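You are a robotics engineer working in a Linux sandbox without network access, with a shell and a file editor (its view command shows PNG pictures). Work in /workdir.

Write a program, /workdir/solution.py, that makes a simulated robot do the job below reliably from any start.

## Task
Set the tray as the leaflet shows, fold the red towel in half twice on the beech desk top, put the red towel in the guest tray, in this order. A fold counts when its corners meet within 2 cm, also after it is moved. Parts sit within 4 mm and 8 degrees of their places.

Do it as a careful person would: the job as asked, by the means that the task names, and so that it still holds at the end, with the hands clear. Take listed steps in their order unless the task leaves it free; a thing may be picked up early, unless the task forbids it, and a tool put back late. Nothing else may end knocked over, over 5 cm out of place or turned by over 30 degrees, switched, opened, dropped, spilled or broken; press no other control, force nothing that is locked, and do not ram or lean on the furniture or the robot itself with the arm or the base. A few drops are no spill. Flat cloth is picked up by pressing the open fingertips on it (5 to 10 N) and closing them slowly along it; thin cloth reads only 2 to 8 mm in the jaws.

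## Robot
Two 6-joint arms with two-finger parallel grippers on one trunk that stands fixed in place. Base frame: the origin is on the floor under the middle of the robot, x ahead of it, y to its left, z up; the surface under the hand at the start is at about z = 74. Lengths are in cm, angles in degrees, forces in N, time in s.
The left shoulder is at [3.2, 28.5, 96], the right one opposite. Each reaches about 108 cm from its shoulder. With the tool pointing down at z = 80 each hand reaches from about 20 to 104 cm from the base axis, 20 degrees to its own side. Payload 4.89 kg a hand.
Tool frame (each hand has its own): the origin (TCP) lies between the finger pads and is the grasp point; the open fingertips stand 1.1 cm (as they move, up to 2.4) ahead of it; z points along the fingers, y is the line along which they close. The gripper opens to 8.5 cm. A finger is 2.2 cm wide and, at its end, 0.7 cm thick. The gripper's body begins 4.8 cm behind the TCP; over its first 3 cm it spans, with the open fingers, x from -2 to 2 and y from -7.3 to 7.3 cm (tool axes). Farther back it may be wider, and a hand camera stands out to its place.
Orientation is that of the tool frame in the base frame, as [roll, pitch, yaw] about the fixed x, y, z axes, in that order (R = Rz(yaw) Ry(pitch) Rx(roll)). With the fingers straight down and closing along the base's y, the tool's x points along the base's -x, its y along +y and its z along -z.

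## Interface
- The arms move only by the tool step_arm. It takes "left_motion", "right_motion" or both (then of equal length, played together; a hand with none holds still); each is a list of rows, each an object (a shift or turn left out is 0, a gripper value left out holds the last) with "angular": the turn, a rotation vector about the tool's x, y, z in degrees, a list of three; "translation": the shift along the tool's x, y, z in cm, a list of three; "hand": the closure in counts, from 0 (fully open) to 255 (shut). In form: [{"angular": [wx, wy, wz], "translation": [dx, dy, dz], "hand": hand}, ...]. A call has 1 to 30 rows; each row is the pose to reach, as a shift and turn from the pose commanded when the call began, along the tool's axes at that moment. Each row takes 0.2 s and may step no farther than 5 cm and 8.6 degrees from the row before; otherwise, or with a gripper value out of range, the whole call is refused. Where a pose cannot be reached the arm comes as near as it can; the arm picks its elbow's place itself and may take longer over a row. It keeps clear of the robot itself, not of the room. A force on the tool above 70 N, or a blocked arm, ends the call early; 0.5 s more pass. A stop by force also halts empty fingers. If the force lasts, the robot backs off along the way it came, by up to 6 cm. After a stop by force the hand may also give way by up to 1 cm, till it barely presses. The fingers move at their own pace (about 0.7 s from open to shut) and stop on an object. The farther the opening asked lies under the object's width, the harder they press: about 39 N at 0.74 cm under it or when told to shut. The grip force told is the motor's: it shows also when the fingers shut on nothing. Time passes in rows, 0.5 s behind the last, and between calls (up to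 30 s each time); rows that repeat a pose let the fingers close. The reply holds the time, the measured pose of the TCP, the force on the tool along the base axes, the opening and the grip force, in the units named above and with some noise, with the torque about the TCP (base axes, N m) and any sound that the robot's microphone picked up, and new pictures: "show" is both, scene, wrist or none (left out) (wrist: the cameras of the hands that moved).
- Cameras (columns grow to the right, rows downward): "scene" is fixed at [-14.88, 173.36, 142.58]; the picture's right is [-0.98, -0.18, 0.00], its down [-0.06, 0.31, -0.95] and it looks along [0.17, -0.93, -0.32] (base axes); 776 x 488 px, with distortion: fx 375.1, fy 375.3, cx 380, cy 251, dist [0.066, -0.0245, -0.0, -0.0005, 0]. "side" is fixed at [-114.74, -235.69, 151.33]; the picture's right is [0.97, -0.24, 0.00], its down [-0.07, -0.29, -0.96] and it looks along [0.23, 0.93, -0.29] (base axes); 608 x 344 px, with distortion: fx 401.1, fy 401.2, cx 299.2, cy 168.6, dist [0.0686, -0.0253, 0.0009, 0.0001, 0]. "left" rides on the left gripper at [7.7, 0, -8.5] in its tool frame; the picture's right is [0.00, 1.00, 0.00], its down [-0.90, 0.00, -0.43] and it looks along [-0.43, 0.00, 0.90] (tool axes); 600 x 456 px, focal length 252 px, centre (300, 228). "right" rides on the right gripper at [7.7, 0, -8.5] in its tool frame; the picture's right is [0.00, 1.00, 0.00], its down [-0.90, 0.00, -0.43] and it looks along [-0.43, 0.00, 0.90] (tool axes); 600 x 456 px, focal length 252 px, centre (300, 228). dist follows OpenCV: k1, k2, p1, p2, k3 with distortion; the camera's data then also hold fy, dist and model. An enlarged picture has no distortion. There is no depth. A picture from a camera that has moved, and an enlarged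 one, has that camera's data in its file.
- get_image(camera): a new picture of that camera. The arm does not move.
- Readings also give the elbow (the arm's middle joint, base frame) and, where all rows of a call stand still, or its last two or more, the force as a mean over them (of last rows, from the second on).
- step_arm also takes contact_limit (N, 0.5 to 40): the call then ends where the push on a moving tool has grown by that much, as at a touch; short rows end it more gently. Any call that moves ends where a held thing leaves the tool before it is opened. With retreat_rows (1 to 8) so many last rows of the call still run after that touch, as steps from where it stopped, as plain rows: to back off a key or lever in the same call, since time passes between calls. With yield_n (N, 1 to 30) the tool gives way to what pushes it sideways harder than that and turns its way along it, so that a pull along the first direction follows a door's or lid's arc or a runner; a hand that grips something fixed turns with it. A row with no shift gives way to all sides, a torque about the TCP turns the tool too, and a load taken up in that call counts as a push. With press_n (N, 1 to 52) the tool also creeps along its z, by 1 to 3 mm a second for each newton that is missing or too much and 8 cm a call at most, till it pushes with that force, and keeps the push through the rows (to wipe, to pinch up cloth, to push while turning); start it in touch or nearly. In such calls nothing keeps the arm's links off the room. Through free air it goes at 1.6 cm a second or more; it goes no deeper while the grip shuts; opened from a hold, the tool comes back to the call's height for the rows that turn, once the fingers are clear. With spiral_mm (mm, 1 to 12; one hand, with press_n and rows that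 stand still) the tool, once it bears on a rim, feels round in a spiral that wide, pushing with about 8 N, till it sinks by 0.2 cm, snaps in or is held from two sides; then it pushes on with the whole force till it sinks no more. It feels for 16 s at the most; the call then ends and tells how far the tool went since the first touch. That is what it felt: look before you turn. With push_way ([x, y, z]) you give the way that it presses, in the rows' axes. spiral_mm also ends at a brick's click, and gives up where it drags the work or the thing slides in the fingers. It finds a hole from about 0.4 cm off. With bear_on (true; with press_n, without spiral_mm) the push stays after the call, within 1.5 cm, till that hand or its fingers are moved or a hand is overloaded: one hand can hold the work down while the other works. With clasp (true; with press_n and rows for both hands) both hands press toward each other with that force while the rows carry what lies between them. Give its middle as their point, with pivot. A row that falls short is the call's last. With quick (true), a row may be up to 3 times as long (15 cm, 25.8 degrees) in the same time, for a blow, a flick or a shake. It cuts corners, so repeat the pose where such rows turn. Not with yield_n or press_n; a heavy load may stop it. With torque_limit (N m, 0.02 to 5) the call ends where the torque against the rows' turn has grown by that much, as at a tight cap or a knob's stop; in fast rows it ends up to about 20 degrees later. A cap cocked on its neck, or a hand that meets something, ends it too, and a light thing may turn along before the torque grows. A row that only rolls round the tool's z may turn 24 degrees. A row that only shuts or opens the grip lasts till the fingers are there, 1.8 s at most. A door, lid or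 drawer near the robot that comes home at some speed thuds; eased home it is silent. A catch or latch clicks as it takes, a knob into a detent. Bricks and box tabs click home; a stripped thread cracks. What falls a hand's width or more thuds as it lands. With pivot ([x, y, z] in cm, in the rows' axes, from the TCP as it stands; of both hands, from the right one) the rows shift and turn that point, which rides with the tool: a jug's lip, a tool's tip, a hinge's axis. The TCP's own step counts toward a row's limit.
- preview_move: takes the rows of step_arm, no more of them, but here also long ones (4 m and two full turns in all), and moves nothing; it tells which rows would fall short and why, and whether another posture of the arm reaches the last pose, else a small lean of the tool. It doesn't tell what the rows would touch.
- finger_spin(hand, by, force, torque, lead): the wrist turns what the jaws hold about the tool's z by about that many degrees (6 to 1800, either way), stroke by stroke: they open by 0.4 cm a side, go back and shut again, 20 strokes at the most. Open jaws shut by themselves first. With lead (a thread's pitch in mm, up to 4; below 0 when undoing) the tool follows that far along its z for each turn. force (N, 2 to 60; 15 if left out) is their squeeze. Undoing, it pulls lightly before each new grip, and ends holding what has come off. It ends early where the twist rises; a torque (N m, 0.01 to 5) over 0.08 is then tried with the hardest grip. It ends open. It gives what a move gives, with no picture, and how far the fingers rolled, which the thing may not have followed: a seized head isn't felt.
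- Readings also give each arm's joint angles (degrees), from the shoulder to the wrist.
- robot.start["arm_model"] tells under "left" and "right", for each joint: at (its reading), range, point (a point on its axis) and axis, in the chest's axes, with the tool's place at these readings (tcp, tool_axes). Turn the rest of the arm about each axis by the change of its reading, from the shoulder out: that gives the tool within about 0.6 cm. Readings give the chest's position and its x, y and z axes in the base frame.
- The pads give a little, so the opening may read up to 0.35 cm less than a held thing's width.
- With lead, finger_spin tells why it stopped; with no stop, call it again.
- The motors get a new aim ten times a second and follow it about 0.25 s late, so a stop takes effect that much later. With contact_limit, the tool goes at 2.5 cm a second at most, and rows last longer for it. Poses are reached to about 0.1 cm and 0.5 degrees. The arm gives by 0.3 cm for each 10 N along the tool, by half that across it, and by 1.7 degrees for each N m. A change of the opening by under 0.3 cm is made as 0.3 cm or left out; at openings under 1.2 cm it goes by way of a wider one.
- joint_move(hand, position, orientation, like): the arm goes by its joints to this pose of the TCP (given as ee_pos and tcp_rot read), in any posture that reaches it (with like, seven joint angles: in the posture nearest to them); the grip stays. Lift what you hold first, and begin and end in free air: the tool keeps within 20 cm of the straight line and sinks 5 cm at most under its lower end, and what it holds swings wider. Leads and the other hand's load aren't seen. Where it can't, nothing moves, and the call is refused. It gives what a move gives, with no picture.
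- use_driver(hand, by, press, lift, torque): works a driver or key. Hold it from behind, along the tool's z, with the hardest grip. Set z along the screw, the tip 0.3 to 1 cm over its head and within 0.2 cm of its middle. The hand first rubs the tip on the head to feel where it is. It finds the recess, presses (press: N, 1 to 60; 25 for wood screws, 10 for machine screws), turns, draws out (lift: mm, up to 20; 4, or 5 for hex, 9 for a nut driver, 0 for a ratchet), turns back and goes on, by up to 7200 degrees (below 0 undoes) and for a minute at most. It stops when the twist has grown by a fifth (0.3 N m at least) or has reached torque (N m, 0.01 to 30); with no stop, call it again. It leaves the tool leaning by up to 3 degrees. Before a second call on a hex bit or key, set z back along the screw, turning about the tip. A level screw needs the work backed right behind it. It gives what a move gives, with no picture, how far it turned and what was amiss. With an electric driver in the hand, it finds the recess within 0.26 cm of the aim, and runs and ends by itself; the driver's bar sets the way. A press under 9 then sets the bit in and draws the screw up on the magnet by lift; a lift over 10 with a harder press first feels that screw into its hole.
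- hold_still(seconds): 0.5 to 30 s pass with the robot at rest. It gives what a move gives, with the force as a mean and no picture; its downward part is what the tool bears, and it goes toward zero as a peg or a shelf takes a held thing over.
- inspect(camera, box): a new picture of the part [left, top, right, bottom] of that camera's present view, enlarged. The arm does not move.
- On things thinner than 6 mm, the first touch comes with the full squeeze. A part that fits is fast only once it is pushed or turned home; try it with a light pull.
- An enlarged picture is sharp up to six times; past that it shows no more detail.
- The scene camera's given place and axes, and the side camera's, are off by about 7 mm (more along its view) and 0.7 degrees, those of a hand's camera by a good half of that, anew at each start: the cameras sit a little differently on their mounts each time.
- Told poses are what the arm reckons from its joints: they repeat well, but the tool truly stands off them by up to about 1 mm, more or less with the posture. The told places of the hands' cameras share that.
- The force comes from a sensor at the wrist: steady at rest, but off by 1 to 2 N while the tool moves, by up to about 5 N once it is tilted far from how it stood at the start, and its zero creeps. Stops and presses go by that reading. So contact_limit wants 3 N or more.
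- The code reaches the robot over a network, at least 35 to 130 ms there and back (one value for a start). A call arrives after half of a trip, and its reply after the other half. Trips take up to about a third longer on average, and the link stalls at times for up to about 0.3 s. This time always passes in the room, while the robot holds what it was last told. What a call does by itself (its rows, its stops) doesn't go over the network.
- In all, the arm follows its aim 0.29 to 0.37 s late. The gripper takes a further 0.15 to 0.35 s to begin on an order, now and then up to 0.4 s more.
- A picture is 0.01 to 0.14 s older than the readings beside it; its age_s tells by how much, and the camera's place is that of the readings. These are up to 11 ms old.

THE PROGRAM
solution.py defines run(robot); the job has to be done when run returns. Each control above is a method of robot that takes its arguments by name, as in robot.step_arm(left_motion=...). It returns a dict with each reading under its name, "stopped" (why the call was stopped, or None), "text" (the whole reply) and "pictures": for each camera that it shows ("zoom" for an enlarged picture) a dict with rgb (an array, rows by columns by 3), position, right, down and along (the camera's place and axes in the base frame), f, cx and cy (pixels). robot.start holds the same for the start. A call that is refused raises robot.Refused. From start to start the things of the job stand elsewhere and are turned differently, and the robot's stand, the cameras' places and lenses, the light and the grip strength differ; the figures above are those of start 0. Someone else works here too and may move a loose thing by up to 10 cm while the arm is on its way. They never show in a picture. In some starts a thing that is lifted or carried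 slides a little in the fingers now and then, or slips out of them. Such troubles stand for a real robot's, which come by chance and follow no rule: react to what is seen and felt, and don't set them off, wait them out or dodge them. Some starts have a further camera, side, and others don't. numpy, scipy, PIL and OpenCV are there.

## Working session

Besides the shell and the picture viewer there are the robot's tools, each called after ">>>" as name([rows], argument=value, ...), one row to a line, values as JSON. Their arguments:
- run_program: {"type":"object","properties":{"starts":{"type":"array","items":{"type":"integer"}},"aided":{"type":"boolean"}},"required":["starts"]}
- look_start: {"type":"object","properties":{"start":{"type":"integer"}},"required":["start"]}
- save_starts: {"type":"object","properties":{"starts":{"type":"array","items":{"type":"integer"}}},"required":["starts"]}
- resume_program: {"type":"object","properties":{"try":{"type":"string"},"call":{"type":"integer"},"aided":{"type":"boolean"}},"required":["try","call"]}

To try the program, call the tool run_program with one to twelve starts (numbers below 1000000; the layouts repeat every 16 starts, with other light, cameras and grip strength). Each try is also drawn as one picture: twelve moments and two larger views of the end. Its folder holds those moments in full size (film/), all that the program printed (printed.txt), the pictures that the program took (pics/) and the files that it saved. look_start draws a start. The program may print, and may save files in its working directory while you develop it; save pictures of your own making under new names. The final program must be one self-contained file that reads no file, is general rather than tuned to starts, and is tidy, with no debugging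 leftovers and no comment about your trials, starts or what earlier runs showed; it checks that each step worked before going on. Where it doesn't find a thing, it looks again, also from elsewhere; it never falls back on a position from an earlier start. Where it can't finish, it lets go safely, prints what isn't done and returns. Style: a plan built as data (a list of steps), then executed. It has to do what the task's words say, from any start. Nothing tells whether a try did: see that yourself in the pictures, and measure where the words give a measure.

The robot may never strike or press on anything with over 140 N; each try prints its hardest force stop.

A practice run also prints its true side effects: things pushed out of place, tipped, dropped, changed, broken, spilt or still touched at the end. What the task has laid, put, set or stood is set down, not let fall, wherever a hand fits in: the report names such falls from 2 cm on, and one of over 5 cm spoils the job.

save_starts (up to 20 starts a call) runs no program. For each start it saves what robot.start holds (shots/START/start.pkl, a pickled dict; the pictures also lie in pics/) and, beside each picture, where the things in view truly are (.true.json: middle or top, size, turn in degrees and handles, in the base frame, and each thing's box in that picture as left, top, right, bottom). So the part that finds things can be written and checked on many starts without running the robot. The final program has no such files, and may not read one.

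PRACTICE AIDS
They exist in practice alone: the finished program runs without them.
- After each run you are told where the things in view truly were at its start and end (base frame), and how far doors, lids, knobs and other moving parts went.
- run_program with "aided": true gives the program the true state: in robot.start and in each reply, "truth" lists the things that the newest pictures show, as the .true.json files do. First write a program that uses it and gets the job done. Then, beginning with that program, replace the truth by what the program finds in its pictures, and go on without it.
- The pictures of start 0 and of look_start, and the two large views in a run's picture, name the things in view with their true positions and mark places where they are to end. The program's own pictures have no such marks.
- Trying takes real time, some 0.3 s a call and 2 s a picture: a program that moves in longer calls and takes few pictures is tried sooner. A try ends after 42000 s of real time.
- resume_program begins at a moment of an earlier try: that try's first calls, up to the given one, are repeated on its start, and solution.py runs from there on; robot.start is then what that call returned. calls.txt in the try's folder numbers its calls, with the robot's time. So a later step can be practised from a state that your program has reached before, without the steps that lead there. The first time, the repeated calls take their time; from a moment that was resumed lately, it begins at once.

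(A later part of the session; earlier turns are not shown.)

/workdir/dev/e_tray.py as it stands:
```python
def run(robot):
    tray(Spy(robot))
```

```bash
cd /workdir && cat src/d_bench.py src/e_tray.py
```

```text
# ---------------------------------------------------------------- the work place

class Bench:
    """The robot at the desk, with all that it has found out about the place."""

    def __init__(self, robot):
        self.robot = robot
        self.arms = Arms(robot)
        self.cameras = {hand: Camera() for hand in HANDS}
        self.desk = DESK_GUESS
        self.places = {}
        self.seated = []
        self.wood = None
        self.front = None

    def shown(self, hand):
        """The picture that came with the last move."""
        return View(self.arms.reply["pictures"][hand], self.cameras[hand], self.arms.opening(hand))

    def look(self, hand):
        picture = self.robot.get_image(camera=hand)["pictures"][hand]
        return View(picture, self.cameras[hand], self.arms.opening(hand))

    def go(self, hand, *poses, **options):
        if self.arms.move({hand: list(poses)}, **options):
            raise Trouble(f"the {hand} hand was stopped: {self.arms.halt}")

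    def go_both(self, paths, **options):
        if self.arms.move(paths, **options):
            raise Trouble(f"the hands were stopped: {self.arms.halt}")

    def raised(self, hand, height):
        pose = self.arms.pose(hand)
        pose[2] = max(pose[2], self.desk + height)
        return self.within_reach(hand, pose)

    def within_reach(self, hand, pose, spare=1.5):
        """The pose, drawn in toward the shoulder as far as the arm needs."""
        inward = unit(self.arms.links[hand]["shoulder"][:2] - pose[:2])
        while self.arms.spare_reach(hand, pose) < spare:
            pose = shifted(pose, 0.5 * inward)
        return pose

    def view_from(self, hand, xy, height, yaw=0.0):
        pose = self.within_reach(hand, pose_at(xy, self.desk + height, yaw))
        self.go(hand, self.raised(hand, min(height, 16.0)), pose, opening=OPEN, show="wrist")
        return self.shown(hand)

    def overview(self):
        """Both hands look down on the whole desk."""
        paths = {hand: [self.raised(hand, 16.0), pose_at((77.0, 23.0 * SIDE[hand]), self.desk + 42.0)] for hand in HANDS}
        self.go_both(paths, opening=OPEN, show="wrist")
        views = [self.shown(hand) for hand in HANDS]
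        for view in views:
            view.learn_tint(self.desk)
        self.wood = bare_wood(views, self.desk)
        return views

    def parked(self, hand):
        return pose_at((62.0, 42.0 * SIDE[hand]), self.desk + 28.0)

    def clearance(self):
        """For each cell of the work area, how far it is to the end of the bare desk top."""
        return ndimage.distance_transform_edt(np.pad(self.wood, 1))[1:-1, 1:-1] * CELL


def bare_wood(views, desk):
    """The cells of the work area where some view shows bare desk top."""
    grid = plane(WORK_X, WORK_Y, desk)
    wood = np.zeros(grid.shape[:2], bool)
    for view in views:
        wood |= view.sees(grid) & (sample(view.colour("wood"), view.project(grid)) > 0.5)
    return ndimage.binary_opening(wood, iterations=3)


def front_edge(views, desk):
    """The x at which the desk top begins."""
    wood = bare_wood(views, desk)[:, np.abs(WORK_Y) < 20.0]
    return float(np.median(WORK_X[np.argmax(wood, axis=0)])) + 2 * CELL


def find_things(views, desk):
    found = {}
    for shapes, foot in (((CUP, LID), desk), ((STRAINER, POT), desk), (RINGS, desk + TRAY_FLOOR)):
        found.update(spot_all(shapes, views, foot, taken=[place for place, _ in found.values()]))
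    return {shape: place for shape, (place, score) in found.items() if score > 0.3}


def feel_desk(bench):
    """Touch a bare spot of the desk with the open fingertips."""
    arms, grid = bench.arms, plane(WORK_X, WORK_Y, 0.0)
    room = np.minimum(bench.clearance(), 8.0)
    for place in bench.places.values():
        room = np.minimum(room, np.linalg.norm(grid[..., :2] - place[:2], axis=-1) - 3.0)
    room -= 0.1 * np.linalg.norm(grid[..., :2] - (70.0, -12.0), axis=-1)
    xy = grid[np.unravel_index(np.argmax(room), room.shape)][:2]
    bench.go("right", *(tip_pose(xy, bench.desk + height, OPEN) for height in (10.0, 2.0)))
    if arms.move({"right": [tip_pose(xy, bench.desk - 2.0, OPEN)]}, step=0.25, contact_limit=4.0):
        arms.rest(["right"])
        give = 0.03 * max(arms.reply["right_force"][2], 0.0)
        bench.desk = arms.measured("right")[2] - tip_length(OPEN) + 0.3 * give
    bench.go("right", bench.raised("right", 14.0))


def survey(bench):
    """Find the parts and the rings from several sides, and calibrate the hand cameras on them."""
    views = bench.overview()
    for xy in ((70.0, -38.0), (80.0, -8.0), (62.0, -20.0), None):
        bench.places = find_things(views, bench.desk)
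        missing = [shape.name for shape in PARTS + RINGS if shape not in bench.places]
        if not missing:
            break
        if xy is None:
            raise Trouble("not found: " + ", ".join(missing))
        views.append(bench.view_from("right", xy, 34.0))
    feel_desk(bench)
    parts, rings = (np.mean([bench.places[shape][:2] for shape in group], axis=0) for group in (PARTS, RINGS))
    views += [bench.view_from("right", parts, height, yaw) for height, yaw in ((19.0, 70.0), (21.0, -70.0))]
    ring_view = bench.view_from("right", rings + (-4.0, 2.0), 16.0, -10.0)
    bench.go("right", bench.parked("right"))
    views += [bench.view_from("left", parts + (-3.0, 7.0), height, yaw) for height, yaw in ((19.0, -90.0), (21.0, 40.0))]
    bench.go("left", bench.parked("left"))
    bench.places.update(find_things(views, bench.desk))
    for ring, (place, score) in spot_all(RINGS, [ring_view], bench.desk + TRAY_FLOOR).items():
        if score > 0.3:
            bench.places[ring] = place
    calibrate(views + [ring_view], bench.places)
    bench.front = front_edge(views[:2], bench.desk)


# ---------------------------------------------------------------- setting the tray

@dataclass(frozen=True)
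class Seat:
    """One step of the leaflet: a part, what it goes into, and how high it then stands in that."""

    part: Round
    base: Round
    rise: float
    yaw: float = 0.0


@dataclass
class Hold:
    """How a part sits in the right hand: its foot in the tool frame, and the pitch that stands it upright."""

    foot: np.ndarray
    pitch: float

    def pose(self, xy, z, yaw):
        pose = pose_at(xy, z, yaw, self.pitch * heading(yaw))
        pose[:3] -= axes_of(pose) @ self.foot
        return pose

    def state(self, pose):
        return np.append(pose[:3] + axes_of(pose) @ self.foot, pose[4:] - self.pitch * heading(pose[3]))


OVER_PARTS = CUP.height + 1.6
BESIDE_SEAT = np.array([-1.5, 7.5, 0.0])


def grasp_pose(part, foot, yaw, pitch):
    return tip_pose(foot, foot[2] + part.tips, part.width, yaw, pitch * heading(yaw))


def choose_grasp(bench, seat):
    """A yaw that keeps the fingers clear of the other parts, and the least pitch that reaches both ends."""
    part, foot = seat.part, bench.places[seat.part]
    target = bench.places[seat.base] + seat.rise * UP

    def room(yaw):
        jaws, least = across(heading(yaw)), 2.0
        for other in PARTS:
            offset, top = bench.places[other][:2] - foot[:2], bench.places[other][2] + other.height - foot[2]
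            for half_span, half_width, low in ((part.width / 2 + 2.5, 1.2, part.tips - 0.5), (6.3, 2.0, part.tips + 3.0)):
                if other is not part and top > low:
                    nearest = jaws * np.clip(offset @ jaws, -half_span, half_span)
                    least = min(least, gap(offset, nearest) - half_width - other.face[1])
        return least - 0.004 * abs(yaw - seat.yaw)

    for pitch in (0.0, 5.0, 10.0, 15.0, 20.0, 25.0):
        def reaches(place, yaw, lift):
            return bench.arms.spare_reach("right", shifted(grasp_pose(part, place, yaw, pitch), z=lift)) > 1.5

        yaws = [yaw for yaw in np.arange(-90.0, 91.0, 10.0) if reaches(foot, yaw, OVER_PARTS - part.tips)]
        roomy = yaws and room(max(yaws, key=room)) > 0.3 - pitch / 25
        if roomy and reaches(target, seat.yaw, 7.0) and reaches(target + BESIDE_SEAT, 0.0, 7.0):
            return max(yaws, key=room), pitch
    raise Trouble(f"the {part.name} or its place is out of reach")


def sight(bench, shape, view, within):
    """The shape's foot as a close view shows it, at most so far from where it was; None if it is not there."""
    was = bench.places[shape]
    others = [place for other, place in bench.places.items() if other.colour == shape.colour and gap(place, was) > 4.0]
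    guess, score = spot(shape, [view], was[2], near=was, within=within, taken=others)
    fits = [measure(shape, view, upright(foot), 0.7) for foot in ([was, guess] if score > 0.2 else [was])]
    state, share = max(fits, key=lambda fit: fit[1])
    note('   sight', shape.name, state[:3].round(2), 'was', was.round(2), 'share %.2f score %.2f' % (share, score))
    return state[:3] if share > 0.38 else None


def find_again(bench, part):
    """Look over the desk and the tray, from more than one side, for a part that is not where it was."""
    others = [bench.places[other] for other in PARTS if other is not part and other.colour == part.colour]
    views = []
    for xy, yaw in (((78.0, -25.0), 0.0), ((74.0, -4.0), 20.0), ((70.0, -45.0), -20.0)):
        views.append(bench.view_from("right", xy, 32.0, yaw))
        foot, score = spot(part, views, bench.desk, taken=others)
        share = max(measure(part, view, upright(foot), 0.8)[1] for view in views)
        note('   find_again', part.name, foot.round(2), 'share %.2f score %.2f' % (share, score))
        if score > 0.3 and share > 0.45:
            bench.places[part] = foot
            return
    raise Trouble(f"the {part.name} is not to be found")


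def check_hold(bench, part):
    if abs(bench.arms.opening("right") - part.width) > 0.6:
        raise Trouble(f"the {part.name} is not in the jaws")


def pick(bench, seat):
    """Take the part, and return how it is held."""
    arms, part = bench.arms, seat.part
    for _ in range(4):
        aim, (yaw, pitch) = bench.places[part], choose_grasp(bench, seat)
        above = shifted(grasp_pose(part, aim, yaw, pitch), z=OVER_PARTS - part.tips)
        transit = shifted(above, z=max(0.0, min(arms.pose("right")[2], bench.desk + 16.0) - above[2]))
        bench.go("right", bench.within_reach("right", transit), above, opening=OPEN, show="wrist")
        foot = sight(bench, part, bench.shown("right"), 11.0)
        if foot is None:
            raise Trouble(f"the {part.name} is not where it was")
        bench.places[part] = foot
        if gap(foot, aim) < 1.0:
            break
    above = shifted(above, foot - aim)
    bench.go("right", above, opening=min(part.width + 3.0, OPEN))
    if arms.move({"right": [grasp_pose(part, foot, yaw, pitch)]}, contact_limit=6.0, show="wrist"):
        raise Trouble(f"the fingers met something on the way down to the {part.name}")
    state, share = measure(part, bench.shown("right"), upright(foot), 0.6)
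    note('   between', (state[:3] - foot).round(2), 'share %.2f' % share)
    if share < 0.25:
        raise Trouble(f"the {part.name} is not between the fingers")
    if gap(state, foot) > 0.25:
        foot = bench.places[part] = state[:3]
        bench.go("right", grasp_pose(part, foot, yaw, pitch))
    arms.grip(["right"], part.width + 0.5, part.width - 0.8)
    check_hold(bench, part)
    pose = arms.measured("right")
    return Hold(axes_of(pose).T @ (foot - pose[:3]) * [1.0, 0.0, 1.0], pitch)


def carry_height(bench, part, start, end):
    """The lowest height of the part's foot that clears the tray's rim and all parts near the way."""
    height, way = bench.desk + 3.2, end[:2] - start[:2]
    for other in PARTS:
        place = bench.places[other]
        nearest = start[:2] + way * np.clip((place[:2] - start[:2]) @ way / max(way @ way, 1e-6), 0.0, 1.0)
        distance = gap(place, nearest)
        if other is not part and distance < 10.5:
            height = max(height, place[2] + other.height + 1.3 - (0.0 if distance < 7.0 else part.tips))
    return height


def has_slid(bench, part, hold):
    """See in the newest picture whether the part has slid or swung in the fingers; if so, update the hold."""
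    check_hold(bench, part)
    pose, view = bench.arms.measured("right"), bench.shown("right")
    ahead, expected = heading(pose[3]), hold.state(pose)
    ways = np.array([[*ahead, 0.0, 0.0, 0.0], [0.0, 0.0, 1.0, 0.0, 0.0], [*(0.26 * part.tips * ahead), 0.0, *(15.0 * ahead)]])
    state, share = measure(part, view, expected, 0.2)
    loose, loose_share = measure(part, view, expected, 1.2, ways)
    note('   held', part.name, (state - expected).round(2), '%.2f' % share, (loose - expected).round(2), '%.2f' % loose_share)
    if loose_share > 1.3 * share + 0.05:
        state, share = loose, loose_share
    if share < 0.25 or np.linalg.norm((state - expected) * [1.0, 1.0, 0.6, 0.06, 0.06]) < 0.25:
        return False
    hold.foot = axes_of(pose).T @ (state[:3] - pose[:3]) * [1.0, 0.0, 1.0]
    hold.pitch = float((pose[4:] - state[3:]) @ ahead)
    return True


def sight_base(bench, seat, hold, height):
    """Hold the part beside its seat and see where that is.  The tray's other things move with it."""
    for lift in (0.0, 6.0, 12.0):
        was = bench.places[seat.base]
        pose = bench.within_reach("right", hold.pose(was + BESIDE_SEAT, height + lift, 0.0), 0.5)
        bench.go("right", pose, step=3.0, show="wrist")
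        has_slid(bench, seat.part, hold)
        foot = sight(bench, seat.base, bench.shown("right"), 2.0 + lift)
        if foot is not None:
            for shape in RINGS + tuple(bench.seated):
                bench.places[shape] = bench.places[shape] + (foot - was)
            return
    raise Trouble(f"the {seat.base.name} is not where it was")


def place(bench, seat, hold):
    """Carry the held part over and let it down into its seat."""
    arms, part, start = bench.arms, seat.part, bench.places[seat.part]
    rim = bench.places[seat.base][2] + seat.base.height
    height = carry_height(bench, part, start, bench.places[seat.base] + BESIDE_SEAT)
    bench.go("right", shifted(arms.pose("right"), z=height - start[2]), step=3.0)
    height = max(height, rim + 1.5)
    for attempt in range(3):
        sight_base(bench, seat, hold, height)
        target = bench.places[seat.base] + seat.rise * UP
        bench.go("right", *(hold.pose(target, z, seat.yaw) for z in (height, rim + 0.9)), step=2.5, show="wrist")
        if has_slid(bench, part, hold):
            bench.go("right", hold.pose(target, rim + 0.9, seat.yaw), step=2.5)
        seated = hold.pose(target, target[2], seat.yaw)
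        if not (target[2] + 1.0 < rim and arms.move({"right": [shifted(seated, z=0.8)]}, contact_limit=4.0)):
            arms.move({"right": [shifted(seated, z=-0.8)]}, step=0.25, contact_limit=3.5)
        check_hold(bench, part)
        note('   seat error', (arms.pose("right") - seated).round(2))
        if arms.pose("right")[2] < seated[2] + 0.3:
            break
        if attempt == 2:
            arms.rest(["right"], press_n=6.0, spiral_mm=4.0)
        else:
            bench.go("right", hold.pose(target, height, seat.yaw), step=2.5)
    bench.places[part] = hold.state(arms.pose("right"))[:3]
    release(bench, part)


def release(bench, part):
    bench.arms.grip(["right"], part.width + 0.4, part.width + 1.8)
    bench.go("right", shifted(bench.arms.pose("right"), z=part.height - part.tips + 2.5), step=2.5, show="wrist")


def put_back(bench, part, hold, foot):
    """Stand a held part on the desk again where it came from."""
    yaw, high = bench.arms.pose("right")[3], bench.desk + 12.0
    bench.go("right", bench.raised("right", 12.0 + hold.foot[2]), *(hold.pose(foot, z, yaw) for z in (high, foot[2] + 2.0)), step=3.0)
    bench.arms.move({"right": [hold.pose(foot, foot[2] - 1.0, yaw)]}, step=0.25, contact_limit=4.0)
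    bench.places[part] = foot
    release(bench, part)


def is_seated(bench, seat, view):
    target = upright(bench.places[seat.base] + seat.rise * UP)
    state, share = measure(seat.part, view, target, 0.5)
    loose, loose_share = measure(seat.part, view, state, 0.2, np.diag([1.0, 1.0, 1.0, 10.0, 10.0])[2:])
    note('   seated?', seat.part.name, (state - target).round(2), '%.2f' % share, (loose - target).round(2), '%.2f' % loose_share)
    if share > 0.3:
        bench.places[seat.part] = state[:3]
    return share > 0.4 and gap(state, target) < 0.35 and np.linalg.norm(loose[3:]) < 6.0


def set_part(bench, seat):
    """Seat one part, and see that it sits."""
    part = seat.part
    for _ in range(5):
        hold = None
        try:
            hold = pick(bench, seat)
            source = bench.places[part]
            place(bench, seat, hold)
            if is_seated(bench, seat, bench.shown("right")):
                bench.seated.append(part)
                return
        except Trouble as trouble:
            print("once more:", trouble)
            if hold and abs(bench.arms.opening("right") - part.width) < 0.6:
                put_back(bench, part, hold, source)
            else:
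                bench.go("right", bench.raised("right", 17.0), opening=OPEN)
                find_again(bench, part)
    raise Trouble(f"the {part.name} could not be seated")
```

```bash
cd /workdir && cat src/f_cloth.py src/g_towel.py
```

```text
# ---------------------------------------------------------------- seeing the towel

TOWEL_LONG, TOWEL_SHORT = 38.8, 27.3
GRID = plane(WORK_X, WORK_Y, 0.0)[..., :2]


def disc(radius):
    ticks = np.arange(-round(radius / CELL), round(radius / CELL) + 1) * CELL
    return np.hypot(*np.meshgrid(ticks, ticks)) <= radius + 0.05


def within(xy, radius):
    return np.linalg.norm(GRID - xy[:2], axis=-1) < radius


@dataclass
class Corner:
    """A point of the silhouette that juts out, the way into the cloth from it, and its angle."""

    tip: np.ndarray
    inward: np.ndarray
    angle: float


@dataclass
class Box:
    """The rectangle that the silhouette fills best."""

    centre: np.ndarray
    axes: np.ndarray  # the directions of its long and its short side
    size: np.ndarray
    misfit: float     # how far the silhouette's farthest part stands out of it


class Cloth:
    """The towel's silhouette and check pattern on the work area, as one view shows them."""

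    def __init__(self, bench, view, height=0.3):
        grid = plane(WORK_X, WORK_Y, bench.desk + height)
        pixels, rings = view.project(grid), np.mean([bench.places[ring][:2] for ring in RINGS], axis=0)
        crockery = (GRID[..., 0] > rings[0] - 4.5) & (GRID[..., 1] < rings[1] + 11.0)
        self.view, self.seen = view, view.sees(grid)
        red = ndimage.binary_opening(self.seen & ~crockery & (sample(view.colour("towel"), pixels) > 0.5), disc(0.4))
        bright = sample(view.tone[..., 0], pixels)
        pale = (sample(view.colour("pale"), pixels) > 0.5) & (bright > np.sum(bright[red]) / max(red.sum(), 1) - 0.5)
        cloth = red | pale & self.seen & ndimage.binary_dilation(red, disc(1.0))
        patches, _ = ndimage.label(ndimage.binary_fill_holes(ndimage.binary_closing(cloth, disc(0.75))))
        self.mask = patches == 1 + np.argmax(np.bincount(patches.ravel(), minlength=2)[1:])
        self.points = GRID[self.mask]
        self.share = len(self.points) * CELL ** 2 / (TOWEL_LONG * TOWEL_SHORT)
        self.pattern = sample(view.chroma()[..., 0], pixels)

    def is_whole(self):
        return self.share > 0.08 and self.seen[ndimage.binary_dilation(self.mask, iterations=2)].all()

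    def corner_at(self, tip, radius=5.0):
        near = self.mask & within(tip, radius)
        return Corner(tip, unit(GRID[near].mean(axis=0) - tip), 360.0 * near.sum() / disc(radius).sum())

    def corners(self, radius=3.5):
        kernel = disc(radius).astype(np.float32)
        cover = cv2.filter2D(self.mask.astype(np.float32), -1, kernel / kernel.sum())
        cover[~self.mask] = 1.0
        tips = (cover == ndimage.minimum_filter(cover, size=int(6.0 / CELL))) & (cover < 0.42)
        return [self.corner_at(tip) for tip in GRID[tips]]

    def weave(self, xy, radius):
        """The direction of the uppermost stripes around a point, up to a quarter turn, and how evenly they run (0 to 1)."""
        slope = ndimage.sobel(self.pattern, 0) + 1j * ndimage.sobel(self.pattern, 1)
        slope = slope[ndimage.binary_erosion(self.mask, iterations=2) & within(xy, radius)]
        power = np.abs(slope) ** 2 + 1e-6
        mean = np.sum(slope ** 4 / power) / (power.sum() + 1e-6)
        return np.angle(mean, deg=True) / 4, abs(mean)

    def span(self, along, aside, low, high):
        """Where the cloth begins and ends along a direction, over a band of places across it."""
        position, offset = self.points @ along, self.points @ aside
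        lines = [position[np.abs(offset - middle) < 0.3] for middle in np.arange(low, high, 0.5)]
        ends = [(line.min(), line.max()) for line in lines if len(line)]
        if not ends:
            raise Trouble("the towel is out of shape")
        return np.median(ends, axis=0)

    def box(self):
        angle, _ = self.weave(self.points.mean(axis=0), 25.0)
        axes = np.array(sorted((heading(angle), heading(angle + 90.0)), key=lambda axis: -np.std(self.points @ axis)))
        spans = np.array([self.span(along, aside, *np.percentile(self.points @ aside, (10, 90)))
                          for along, aside in (axes, axes[::-1])])
        centre, size = spans.mean(axis=1) @ axes, spans[:, 1] - spans[:, 0]
        return Box(centre, axes, size, float(np.max(np.abs((self.points - centre) @ axes.T) - size / 2)))

    def stripes_along(self, start, end):
        """How plainly unbroken stripes run beside this line, as they do beside an edge that lies uppermost."""
        along = unit(end - start)
        inward = across(along) * np.sign((self.points.mean(axis=0) - start) @ across(along))
        way, depth = (GRID - start) @ along, (GRID - start) @ inward
        band = ndimage.binary_erosion(self.mask, iterations=2) & (way > 2.0) & (way < gap(start, end) - 9.0) & (np.abs(depth - 3.5) < 3.5)
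        if band.sum() * CELL ** 2 < 60.0:
            return 0.0
        values = (self.pattern[band] - self.pattern[band].mean()) / self.pattern[band].std()
        return max(abs(np.mean(values * np.exp(2j * np.pi * (depth + slope * way)[band] / period)))
                   for period in np.arange(3.6, 4.9, 0.2) for slope in np.linspace(-0.08, 0.08, 9))

    def neatness(self, corner):
        return self.weave(corner.tip + 3.5 * corner.inward, 3.5)[1]

    def free_edge(self):
        """The left and the right corner of a long edge that lies uppermost across the desk, or None."""
        choices = []
        for first, second in itertools.permutations(self.corners(), 2):
            length = gap(first.tip, second.tip)
            if 32.0 < length < 42.0 and abs(first.tip[1] - second.tip[1]) > 0.6 * length and self.neatness(first) > 0.38:
                stripes = self.stripes_along(first.tip, second.tip)
                score = stripes + 0.5 * (self.neatness(first) + self.neatness(second)) - 0.015 * abs(length - TOWEL_LONG)
                if stripes > 0.27:
                    choices.append((score - 0.004 * max(second.angle - 100.0, 0.0), first, second))
        if choices:
            return sorted(max(choices, key=lambda choice: choice[0])[1:], key=lambda corner: -corner.tip[1])


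# ---------------------------------------------------------------- handling the towel

PINCH_FORCE = 7.0
COMPARTMENT = np.array([24.4, 19.8])
AHEAD, LEFT = np.array([1.0, 0.0]), np.array([0.0, 1.0])


def work_centre(bench):
    """The middle of the free desk top beside the tray."""
    return np.array([bench.front + 17.0, max(bench.places[BIG_RING][1] + 40.0, 3.0)])


def tray_centre(bench):
    """The middle of the tray's towel compartment, as the rings tell it."""
    return np.mean([bench.places[ring][:2] for ring in RINGS], axis=0) - (18.1, 0.0)


def fingertips(bench, hand):
    pose = bench.arms.pose(hand)
    return (pose[:3] + tip_length(0.0) * axes_of(pose)[:, 2])[:2]


def hand_at(bench, hand, xy, height, yaw, lean=(0.0, 0.0)):
    return bench.arms.reaching(hand, xy, bench.desk + height, yaw, lean=lean)


def hands_at(bench, grips, height, opening=0.0):
    """Poses for grips {hand: (place, yaw, lean)}.  A hand that stands close behind the other leans back from it."""
    poses, far = {}, None
    for hand in sorted(grips, key=lambda hand: -grips[hand][0][0]):
        xy, yaw, lean = grips[hand]
        if far:
            way = grips[far][0] - xy
            needed = poses[far][4:] @ unit(way) + 15.0 - 1.5 * (np.linalg.norm(way) - 15.0)
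            lean = lean + max(needed, 0.0) * ramp(unit(way)[0], 0.0, 0.5) * unit(way)
        poses[hand], far = bench.arms.reaching(hand, xy, bench.desk + height, yaw, opening, lean), hand
    return poses


def along_path(stations):
    return {hand: [poses[hand] for poses in stations] for hand in stations[0]}


def see_towel(bench, hand, xy, height=0.3):
    """Look down on the towel with one hand, the other out of the way; if need be from other places."""
    other, = set(HANDS) - {hand}
    for spot_xy in (xy, None, (75.0, 32.0 * SIDE[hand]), None, (72.0, 0.0), None):
        if spot_xy is None and cloth.share > 0.02:
            spot_xy = cloth.points.mean(axis=0)
        if spot_xy is not None:
            above = bench.within_reach(hand, pose_at(spot_xy, bench.desk + 38.0))
            bench.go_both({hand: [bench.raised(hand, 14.0), above], other: [bench.raised(other, 14.0), bench.parked(other)]},
                          opening=OPEN, show="wrist")
            cloth = Cloth(bench, bench.shown(hand), height)
            snapshot(bench, hand, cloth)
            if cloth.is_whole():
                return cloth
    raise Trouble("the towel is not to be seen")


def check_pinch(bench, hands):
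    for hand in hands:
        if not 0.08 < bench.arms.opening(hand) < 2.0:
            raise Trouble(f"the towel is not in the {hand} hand")


def touch(bench, cloth, grips, opening, force=PINCH_FORCE):
    """Press the open fingertips on the cloth, if it still lies as it did.  Grips are {hand: (place, yaw, lean)}."""
    arms, hands = bench.arms, list(grips)
    bench.go_both(along_path([hands_at(bench, grips, height, opening) for height in (12.0, 0.9)]), opening=opening, show="wrist")
    for hand, (xy, _, _) in grips.items():
        close = Cloth(bench, bench.shown(hand))
        shown = close.seen & cloth.seen & within(xy, 10.0)
        note('   pinch at', hand, np.round(xy, 1), 'changed %.2f' % np.mean((close.mask != cloth.mask)[shown]))
    for _ in range(4):
        arms.rest(hands, 4, press_n=force)
        if min(arms.force(hand)[2] for hand in hands) > 0.7 * force:
            return
    raise Trouble("the fingers do not bear on the towel")


def lift_off(bench, hands):
    bench.go_both({hand: [shifted(bench.arms.pose(hand), z=3.0)] for hand in hands}, step=2.0, show="wrist")
    note('   pinched', [bench.arms.opening(hand) for hand in hands])
    check_pinch(bench, hands)


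def pinch(bench, cloth, grips, opening, force=PINCH_FORCE):
    """Gather the cloth between the fingertips into a ridge, and raise it a little."""
    touch(bench, cloth, grips, opening, force)
    bench.arms.grip(list(grips), *np.linspace(opening, 1.3, int(opening))[1:], 0.0, press_n=force, show="wrist")
    lift_off(bench, list(grips))


def corner_grip(corner, depth, yaw_near=0.0):
    """The grip across a corner, with the yaw nearest to the one given."""
    return corner.tip + depth * corner.inward, yaw_near + wrap(bearing(corner.inward) - yaw_near, 180.0), (0.0, 0.0)


def carry(bench, paths, step=2.5):
    bench.go_both(paths, step=step, show="wrist")
    check_pinch(bench, paths)


def let_go(bench, hands, opening=4.5, **options):
    bench.arms.grip(hands, *np.linspace(0.0, opening, 5 if options else 3)[1:], **options)
    bench.go_both({hand: [bench.within_reach(hand, shifted(bench.arms.pose(hand), z=9.0))] for hand in hands}, step=3.0)


class Line:
    """The towel hanging between both hands, as from a clothes line."""

    def __init__(self, bench):
        left, right = (fingertips(bench, hand) for hand in HANDS)
        self.bench = bench
        self.middle, self.width, self.angle = (left + right) / 2, gap(left, right), 90.0 + wrap(bearing(left - right) - 90.0)
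        self.twists = {hand: bench.arms.pose(hand)[3] - self.angle for hand in HANDS}
        self.height = 3.0

    def _poses(self, middle, height, angle):
        half = heading(angle) * self.width / 2
        return hands_at(self.bench, {hand: (middle + SIDE[hand] * half, angle + self.twists[hand], np.zeros(2)) for hand in HANDS}, height)

    def go(self, *way):
        """Carry it through these places: (its middle, its height, its direction toward the left hand)."""
        states = [np.array([*self.middle, self.height, self.angle])]
        for middle, height, angle in way:
            count = int(abs(angle - states[-1][3]) / 15.0) + 1
            states += list(np.linspace(states[-1], [*middle, height, angle], count + 1)[1:])
        carry(self.bench, along_path([self._poses(state[:2], *state[2:]) for state in states[1:]]))
        self.middle, self.height, self.angle = way[-1]

    def stretch(self, most):
        """Draw the hands apart till the cloth between them pulls, and keep a width that just holds it straight."""
        arms, more = self.bench.arms, heading(self.angle) * (most - self.width) / 2
        arms.move({hand: [shifted(arms.pose(hand), SIDE[hand] * more)] for hand in HANDS}, step=0.5, contact_limit=3.0, show="wrist")
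        check_pinch(self.bench, HANDS)
        self.width = gap(*(fingertips(self.bench, hand) for hand in HANDS)) - 0.7
        note('   stretched to', self.width + 0.7)

    def lay(self, hang, end, way, travel, angle):
        """Let the lower edge brush the desk, then lay all that hangs down behind the hands."""
        start, brush = end - travel * way, max(travel - hang - 1.5, 4.0)
        self.go((start, hang + 2.0, angle))
        self.go((start + brush * way, hang - 2.0, angle), (end, 0.7, angle))


def pick_corner(bench, hand, cloth):
    """The most pointed corner that has room for the hand and lies within its reach."""
    free = bare_wood([cloth.view], bench.desk) | ~cloth.seen | ndimage.binary_dilation(cloth.mask, disc(1.5))
    things = GRID[~ndimage.binary_closing(free, disc(1.0), border_value=1) & (GRID[..., 0] > bench.front + 3.0)]
    middle = cloth.points.mean(axis=0)

    def cost(corner):
        xy, yaw, _ = corner_grip(corner, 3.0)
        room = np.linalg.norm(things - xy, axis=1).min(initial=10.0)
        reach = bench.arms.spare_reach(hand, tip_pose(xy, bench.desk, 0.0, yaw))
        evenness = cloth.weave(xy, 5.0)[1]
        return corner.angle - 3.0 * gap(corner.tip, middle) - 80.0 * evenness - 12.0 * room - 15.0 * min(reach, 2.0)

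    note('      corners', [(c.tip.tolist(), round(c.angle), round(cloth.neatness(c), 2), round(cost(c))) for c in cloth.corners()])
    farthest = cloth.points[np.argmax(np.linalg.norm(cloth.points - middle, axis=1))]
    return min(cloth.corners() or [cloth.corner_at(farthest)], key=cost)


def trail(bench, cloth):
    """Lift the towel by a corner with the left hand and draw it out lengthwise on the desk."""
    (x, y), corner = work_centre(bench), pick_corner(bench, "left", cloth)
    grip = corner_grip(corner, 2.8)
    pinch(bench, cloth, {"left": grip}, 4.8)
    turned = -90.0 if heading(grip[1]) @ corner.inward > 0 else 90.0
    way = (((x - 2.0, y + 6.0), 45.0), ((x - 2.0, y - 24.0), 45.0), ((x - 1.0, y - 14.0), 39.0), ((x, y + 26.0), 2.5))
    carry(bench, {"left": [hand_at(bench, "left", cloth.points.mean(axis=0), 26.0, grip[1])]
                          + [hand_at(bench, "left", place, height, turned) for place, height in way]}, step=3.3)


def lay_diagonal(bench):
    """Take the far end of the trailed towel too, and lay it down creased along its diagonal."""
    x, y = work_centre(bench)
    cloth = Cloth(bench, bench.view_from("right", (x, y - 8.0), 36.0))
    snapshot(bench, "right", cloth)
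    if cloth.share < 0.08:
        raise Trouble("the towel is not to be seen")
    tail = cloth.points[np.argmax(np.linalg.norm(cloth.points - fingertips(bench, "left"), axis=1))]
    note('   tail', tail, 'length', gap(tail, fingertips(bench, "left")))
    if gap(tail, fingertips(bench, "left")) < 24.0:
        raise Trouble("the towel is still bunched up")
    pinch(bench, cloth, {"right": corner_grip(cloth.corner_at(tail, 6.0), 3.0, 90.0)}, 6.0)
    line, front = Line(bench), bench.front
    line.width, line.twists = line.width - 1.0, {"left": bench.arms.pose("left")[3] - 90.0, "right": 0.0}
    line.go(((x, y), 12.0, 90.0), ((front + 28.0, y), 25.0, 90.0))
    line.stretch(44.0)
    line.go(((front + 31.0, y), 23.0, 90.0), ((front + 26.0, y), 18.0, 90.0), ((front + 8.0, y), 1.2, 90.0))
    let_go(bench, HANDS)


def lay_flat(bench, cloth, corners):
    """Lift a long edge by its corners till the towel hangs open, and lay it down with that edge leading."""
    (left, right), (x, y), front = corners, work_centre(bench), bench.front
    normal = across(left.tip - right.tip)
    way = AHEAD * np.sign(normal[0] * (normal @ (left.tip - cloth.points.mean(axis=0))))
    yaws = {hand: 45.0 * SIDE[hand] * way[0] for hand in HANDS}
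    pinch(bench, cloth, {hand: corner_grip(corner, DEPTH, 0.8 * yaws[hand]) for hand, corner in zip(HANDS, corners)}, 2 * DEPTH)
    line = Line(bench)
    line.width, line.twists = min(line.width, 31.0), {hand: yaws[hand] - 90.0 for hand in HANDS}
    line.go(((x, y), 14.0, 90.0), (np.array([x, y]) - 8.0 * way, 28.0, 90.0))
    line.stretch(38.0)
    if way[0] > 0:
        line.go(((front - 4.0, y), 27.5, 90.0))
        line.go(((front - 2.0, y), 22.5, 90.0), ((front + 12.0, y), 10.0, 90.0), ((front + 28.5, y), 0.7, 90.0))
    else:
        line.lay(25.5, np.array([front + 3.5, y]), way, 29.0, 90.0)
    bench.arms.rest(HANDS, 4, press_n=4.0)
    let_go(bench, HANDS, 2 * DEPTH, press_n=4.0)


def lies_flat(cloth):
    box = cloth.box()
    note('   flat? share %.2f' % cloth.share, box.centre.round(1), box.size.round(1), round(bearing(box.axes[0]), 1), round(box.misfit, 1),
         [(round(c.angle), round(cloth.neatness(c), 2)) for c in cloth.corners()])
    return cloth.share > 0.88 and abs(box.size[0] - TOWEL_LONG) < 1.6 and abs(box.axes[0][1]) > 0.95


def spread_towel(bench):
    """Lay the towel out flat, each time from the edge that lies best."""
    cloth, lays = see_towel(bench, "left", (75.0, 24.0)), 0
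    for _ in range(7):
        if lies_flat(cloth) and lays >= 2:
            return cloth
        corners = cloth.free_edge()
        if corners and lays < 4:
            lays += 1
            lay_flat(bench, cloth, corners)
        else:
            lays = 0
            trail(bench, cloth)
            lay_diagonal(bench)
        cloth = see_towel(bench, "left", work_centre(bench), 0.2)
    raise Trouble("the towel does not lie flat")


def crease_ends(cloth, inset):
    """The near and the far end of the line that halves the towel between its left and its right edge."""
    box = cloth.box()
    aside, away = (axis * np.sign(axis[index]) for axis, index in zip(box.axes, (1, 0)))
    ends = []
    for outward in (-away, away):
        end = box.centre @ outward + box.size[1] / 2
        middle = cloth.span(aside, outward, end - 5.5, end - 2.0).mean()
        ends.append(middle * aside + (cloth.span(outward, aside, middle - 2.5, middle + 2.5)[1] - inset) * outward)
    return ends


def hang_by_crease(bench, cloth, far_hand, opening, half):
    """Pinch both ends of the crease-to-be and lift it, so that the two halves hang side by side."""
    near, far = crease_ends(cloth, 1.6)
    near_hand, = set(HANDS) - {far_hand}
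    yaw = bearing(far - near)
    pinch(bench, cloth, {far_hand: (far, yaw, (0.0, 0.0)), near_hand: (near, yaw, (0.0, 0.0))}, opening)
    line = Line(bench)
    line.width -= 0.3
    line.go((line.middle, half, line.angle))
    line.stretch(line.width + 4.0)
    return line


def check_folded(cloth, size, slack):
    box = cloth.box()
    note('   folded? share %.3f' % cloth.share, box.centre.round(1), box.size.round(1), round(bearing(box.axes[0]), 1), round(box.misfit, 1))
    if np.any(np.abs(box.size - size) > slack) or box.misfit > 2.5:
        raise Trouble("the towel's edges do not meet")
    return box


def fold_once(bench, cloth):
    line = hang_by_crease(bench, cloth, "left", 5.0, TOWEL_LONG / 2)
    line.lay(TOWEL_LONG / 2 - 1.8, np.array([bench.front + 24.0, work_centre(bench)[1]]), AHEAD, 28.0, 90.0)
    let_go(bench, HANDS, 4.0)
    cloth = see_towel(bench, "right", work_centre(bench), 0.4)
    check_folded(cloth, (TOWEL_SHORT, TOWEL_LONG / 2), 2.0)
    return cloth


def fold_twice(bench, cloth):
    line, tray = hang_by_crease(bench, cloth, "right", WIDE, TOWEL_SHORT / 2), tray_centre(bench)
    line.lay(TOWEL_SHORT / 2 - 3.0, np.array([tray[0], max(tray[1] + 20.0, -19.0)]), -LEFT, 27.0, 180.0)
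    let_go(bench, HANDS, 4.0)
    cloth = see_towel(bench, "right", (tray[0], tray[1] + 17.0), 0.8)
    check_folded(cloth, (TOWEL_LONG / 2, TOWEL_SHORT / 2), 3.0)
    return cloth


def find_tray(bench, view):
    """The middle of the tray's towel compartment."""
    guess, grid = tray_centre(bench), plane(WORK_X, WORK_Y, bench.desk + 1.8)
    dark = np.where(view.sees(grid), 1.0 - sample(view.colour("wood"), view.project(grid)), 0.5).astype(np.float32)
    x, y = np.meshgrid(np.arange(-60, 61) * CELL, np.arange(-60, 61) * CELL, indexing="ij")
    outside = np.maximum(-x - 12.85, np.abs(y) - 10.5)
    kernel = np.where((np.abs(outside) < 1.3) & (x < 10.0), -np.sign(outside), 0.0)
    score = cv2.filter2D(dark, -1, (kernel / np.sum(kernel > 0)).astype(np.float32)) * within(guess, 12.0)
    centre = GRID[np.unravel_index(np.argmax(score), score.shape)]
    note('   tray', centre, 'guess', guess.round(1), 'score %.2f' % score.max())
    if score.max() < 0.5:
        raise Trouble("the tray is not to be seen")
    for shape in RINGS + PARTS:
        bench.places[shape] = bench.places[shape] + np.append(centre - guess, 0.0)
    return centre


def stow_towel(bench, cloth):
    """Take the folded towel by its crease and draw it over the rim into the tray."""
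    arms, box, tray = bench.arms, cloth.box(), find_tray(bench, cloth.view)
    along, back = box.axes[0], box.axes[1] * np.sign(box.axes[1][1])
    crest = cloth.span(back, along, box.centre @ along - 2.0, box.centre @ along + 2.0)[0]
    xy = (box.centre @ along) * along + (crest + BITE - (BITE + 1.0) / 2) * back
    touch(bench, cloth, {"right": (xy, bearing(back) - 90.0, 2.0 * back)}, BITE + 1.0)
    arms.grip_aside({"right": back}, BITE + 1.0, 1.3, press_n=PINCH_FORCE)
    arms.grip(["right"], 1.3, 0.0, press_n=PINCH_FORCE)
    lift_off(bench, ["right"])
    start, end = fingertips(bench, "right"), tray - (TOWEL_SHORT / 4 - BITE + 0.6) * LEFT
    carry(bench, {"right": [hand_at(bench, "right", place, height, 0.0) for place, height in
                            ((start - 0.7 * LIFT * LEFT, LIFT), (end + 0.8 * LIFT * LEFT, LIFT), (end, 1.1))]}, step=2.0)
    arms.grip_aside({"right": LEFT}, 0.9, BITE + 0.5)
    bench.go("right", shifted(arms.pose("right"), z=9.0), step=3.0)
    cloth = see_towel(bench, "right", tray, 1.3)
    check_folded(cloth, (TOWEL_LONG / 2, TOWEL_SHORT / 2), 3.0)
    if np.any(np.abs(cloth.points - find_tray(bench, cloth.view)).max(axis=0) > COMPARTMENT / 2 + 0.5):
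        raise Trouble("the towel does not lie within the tray")
```

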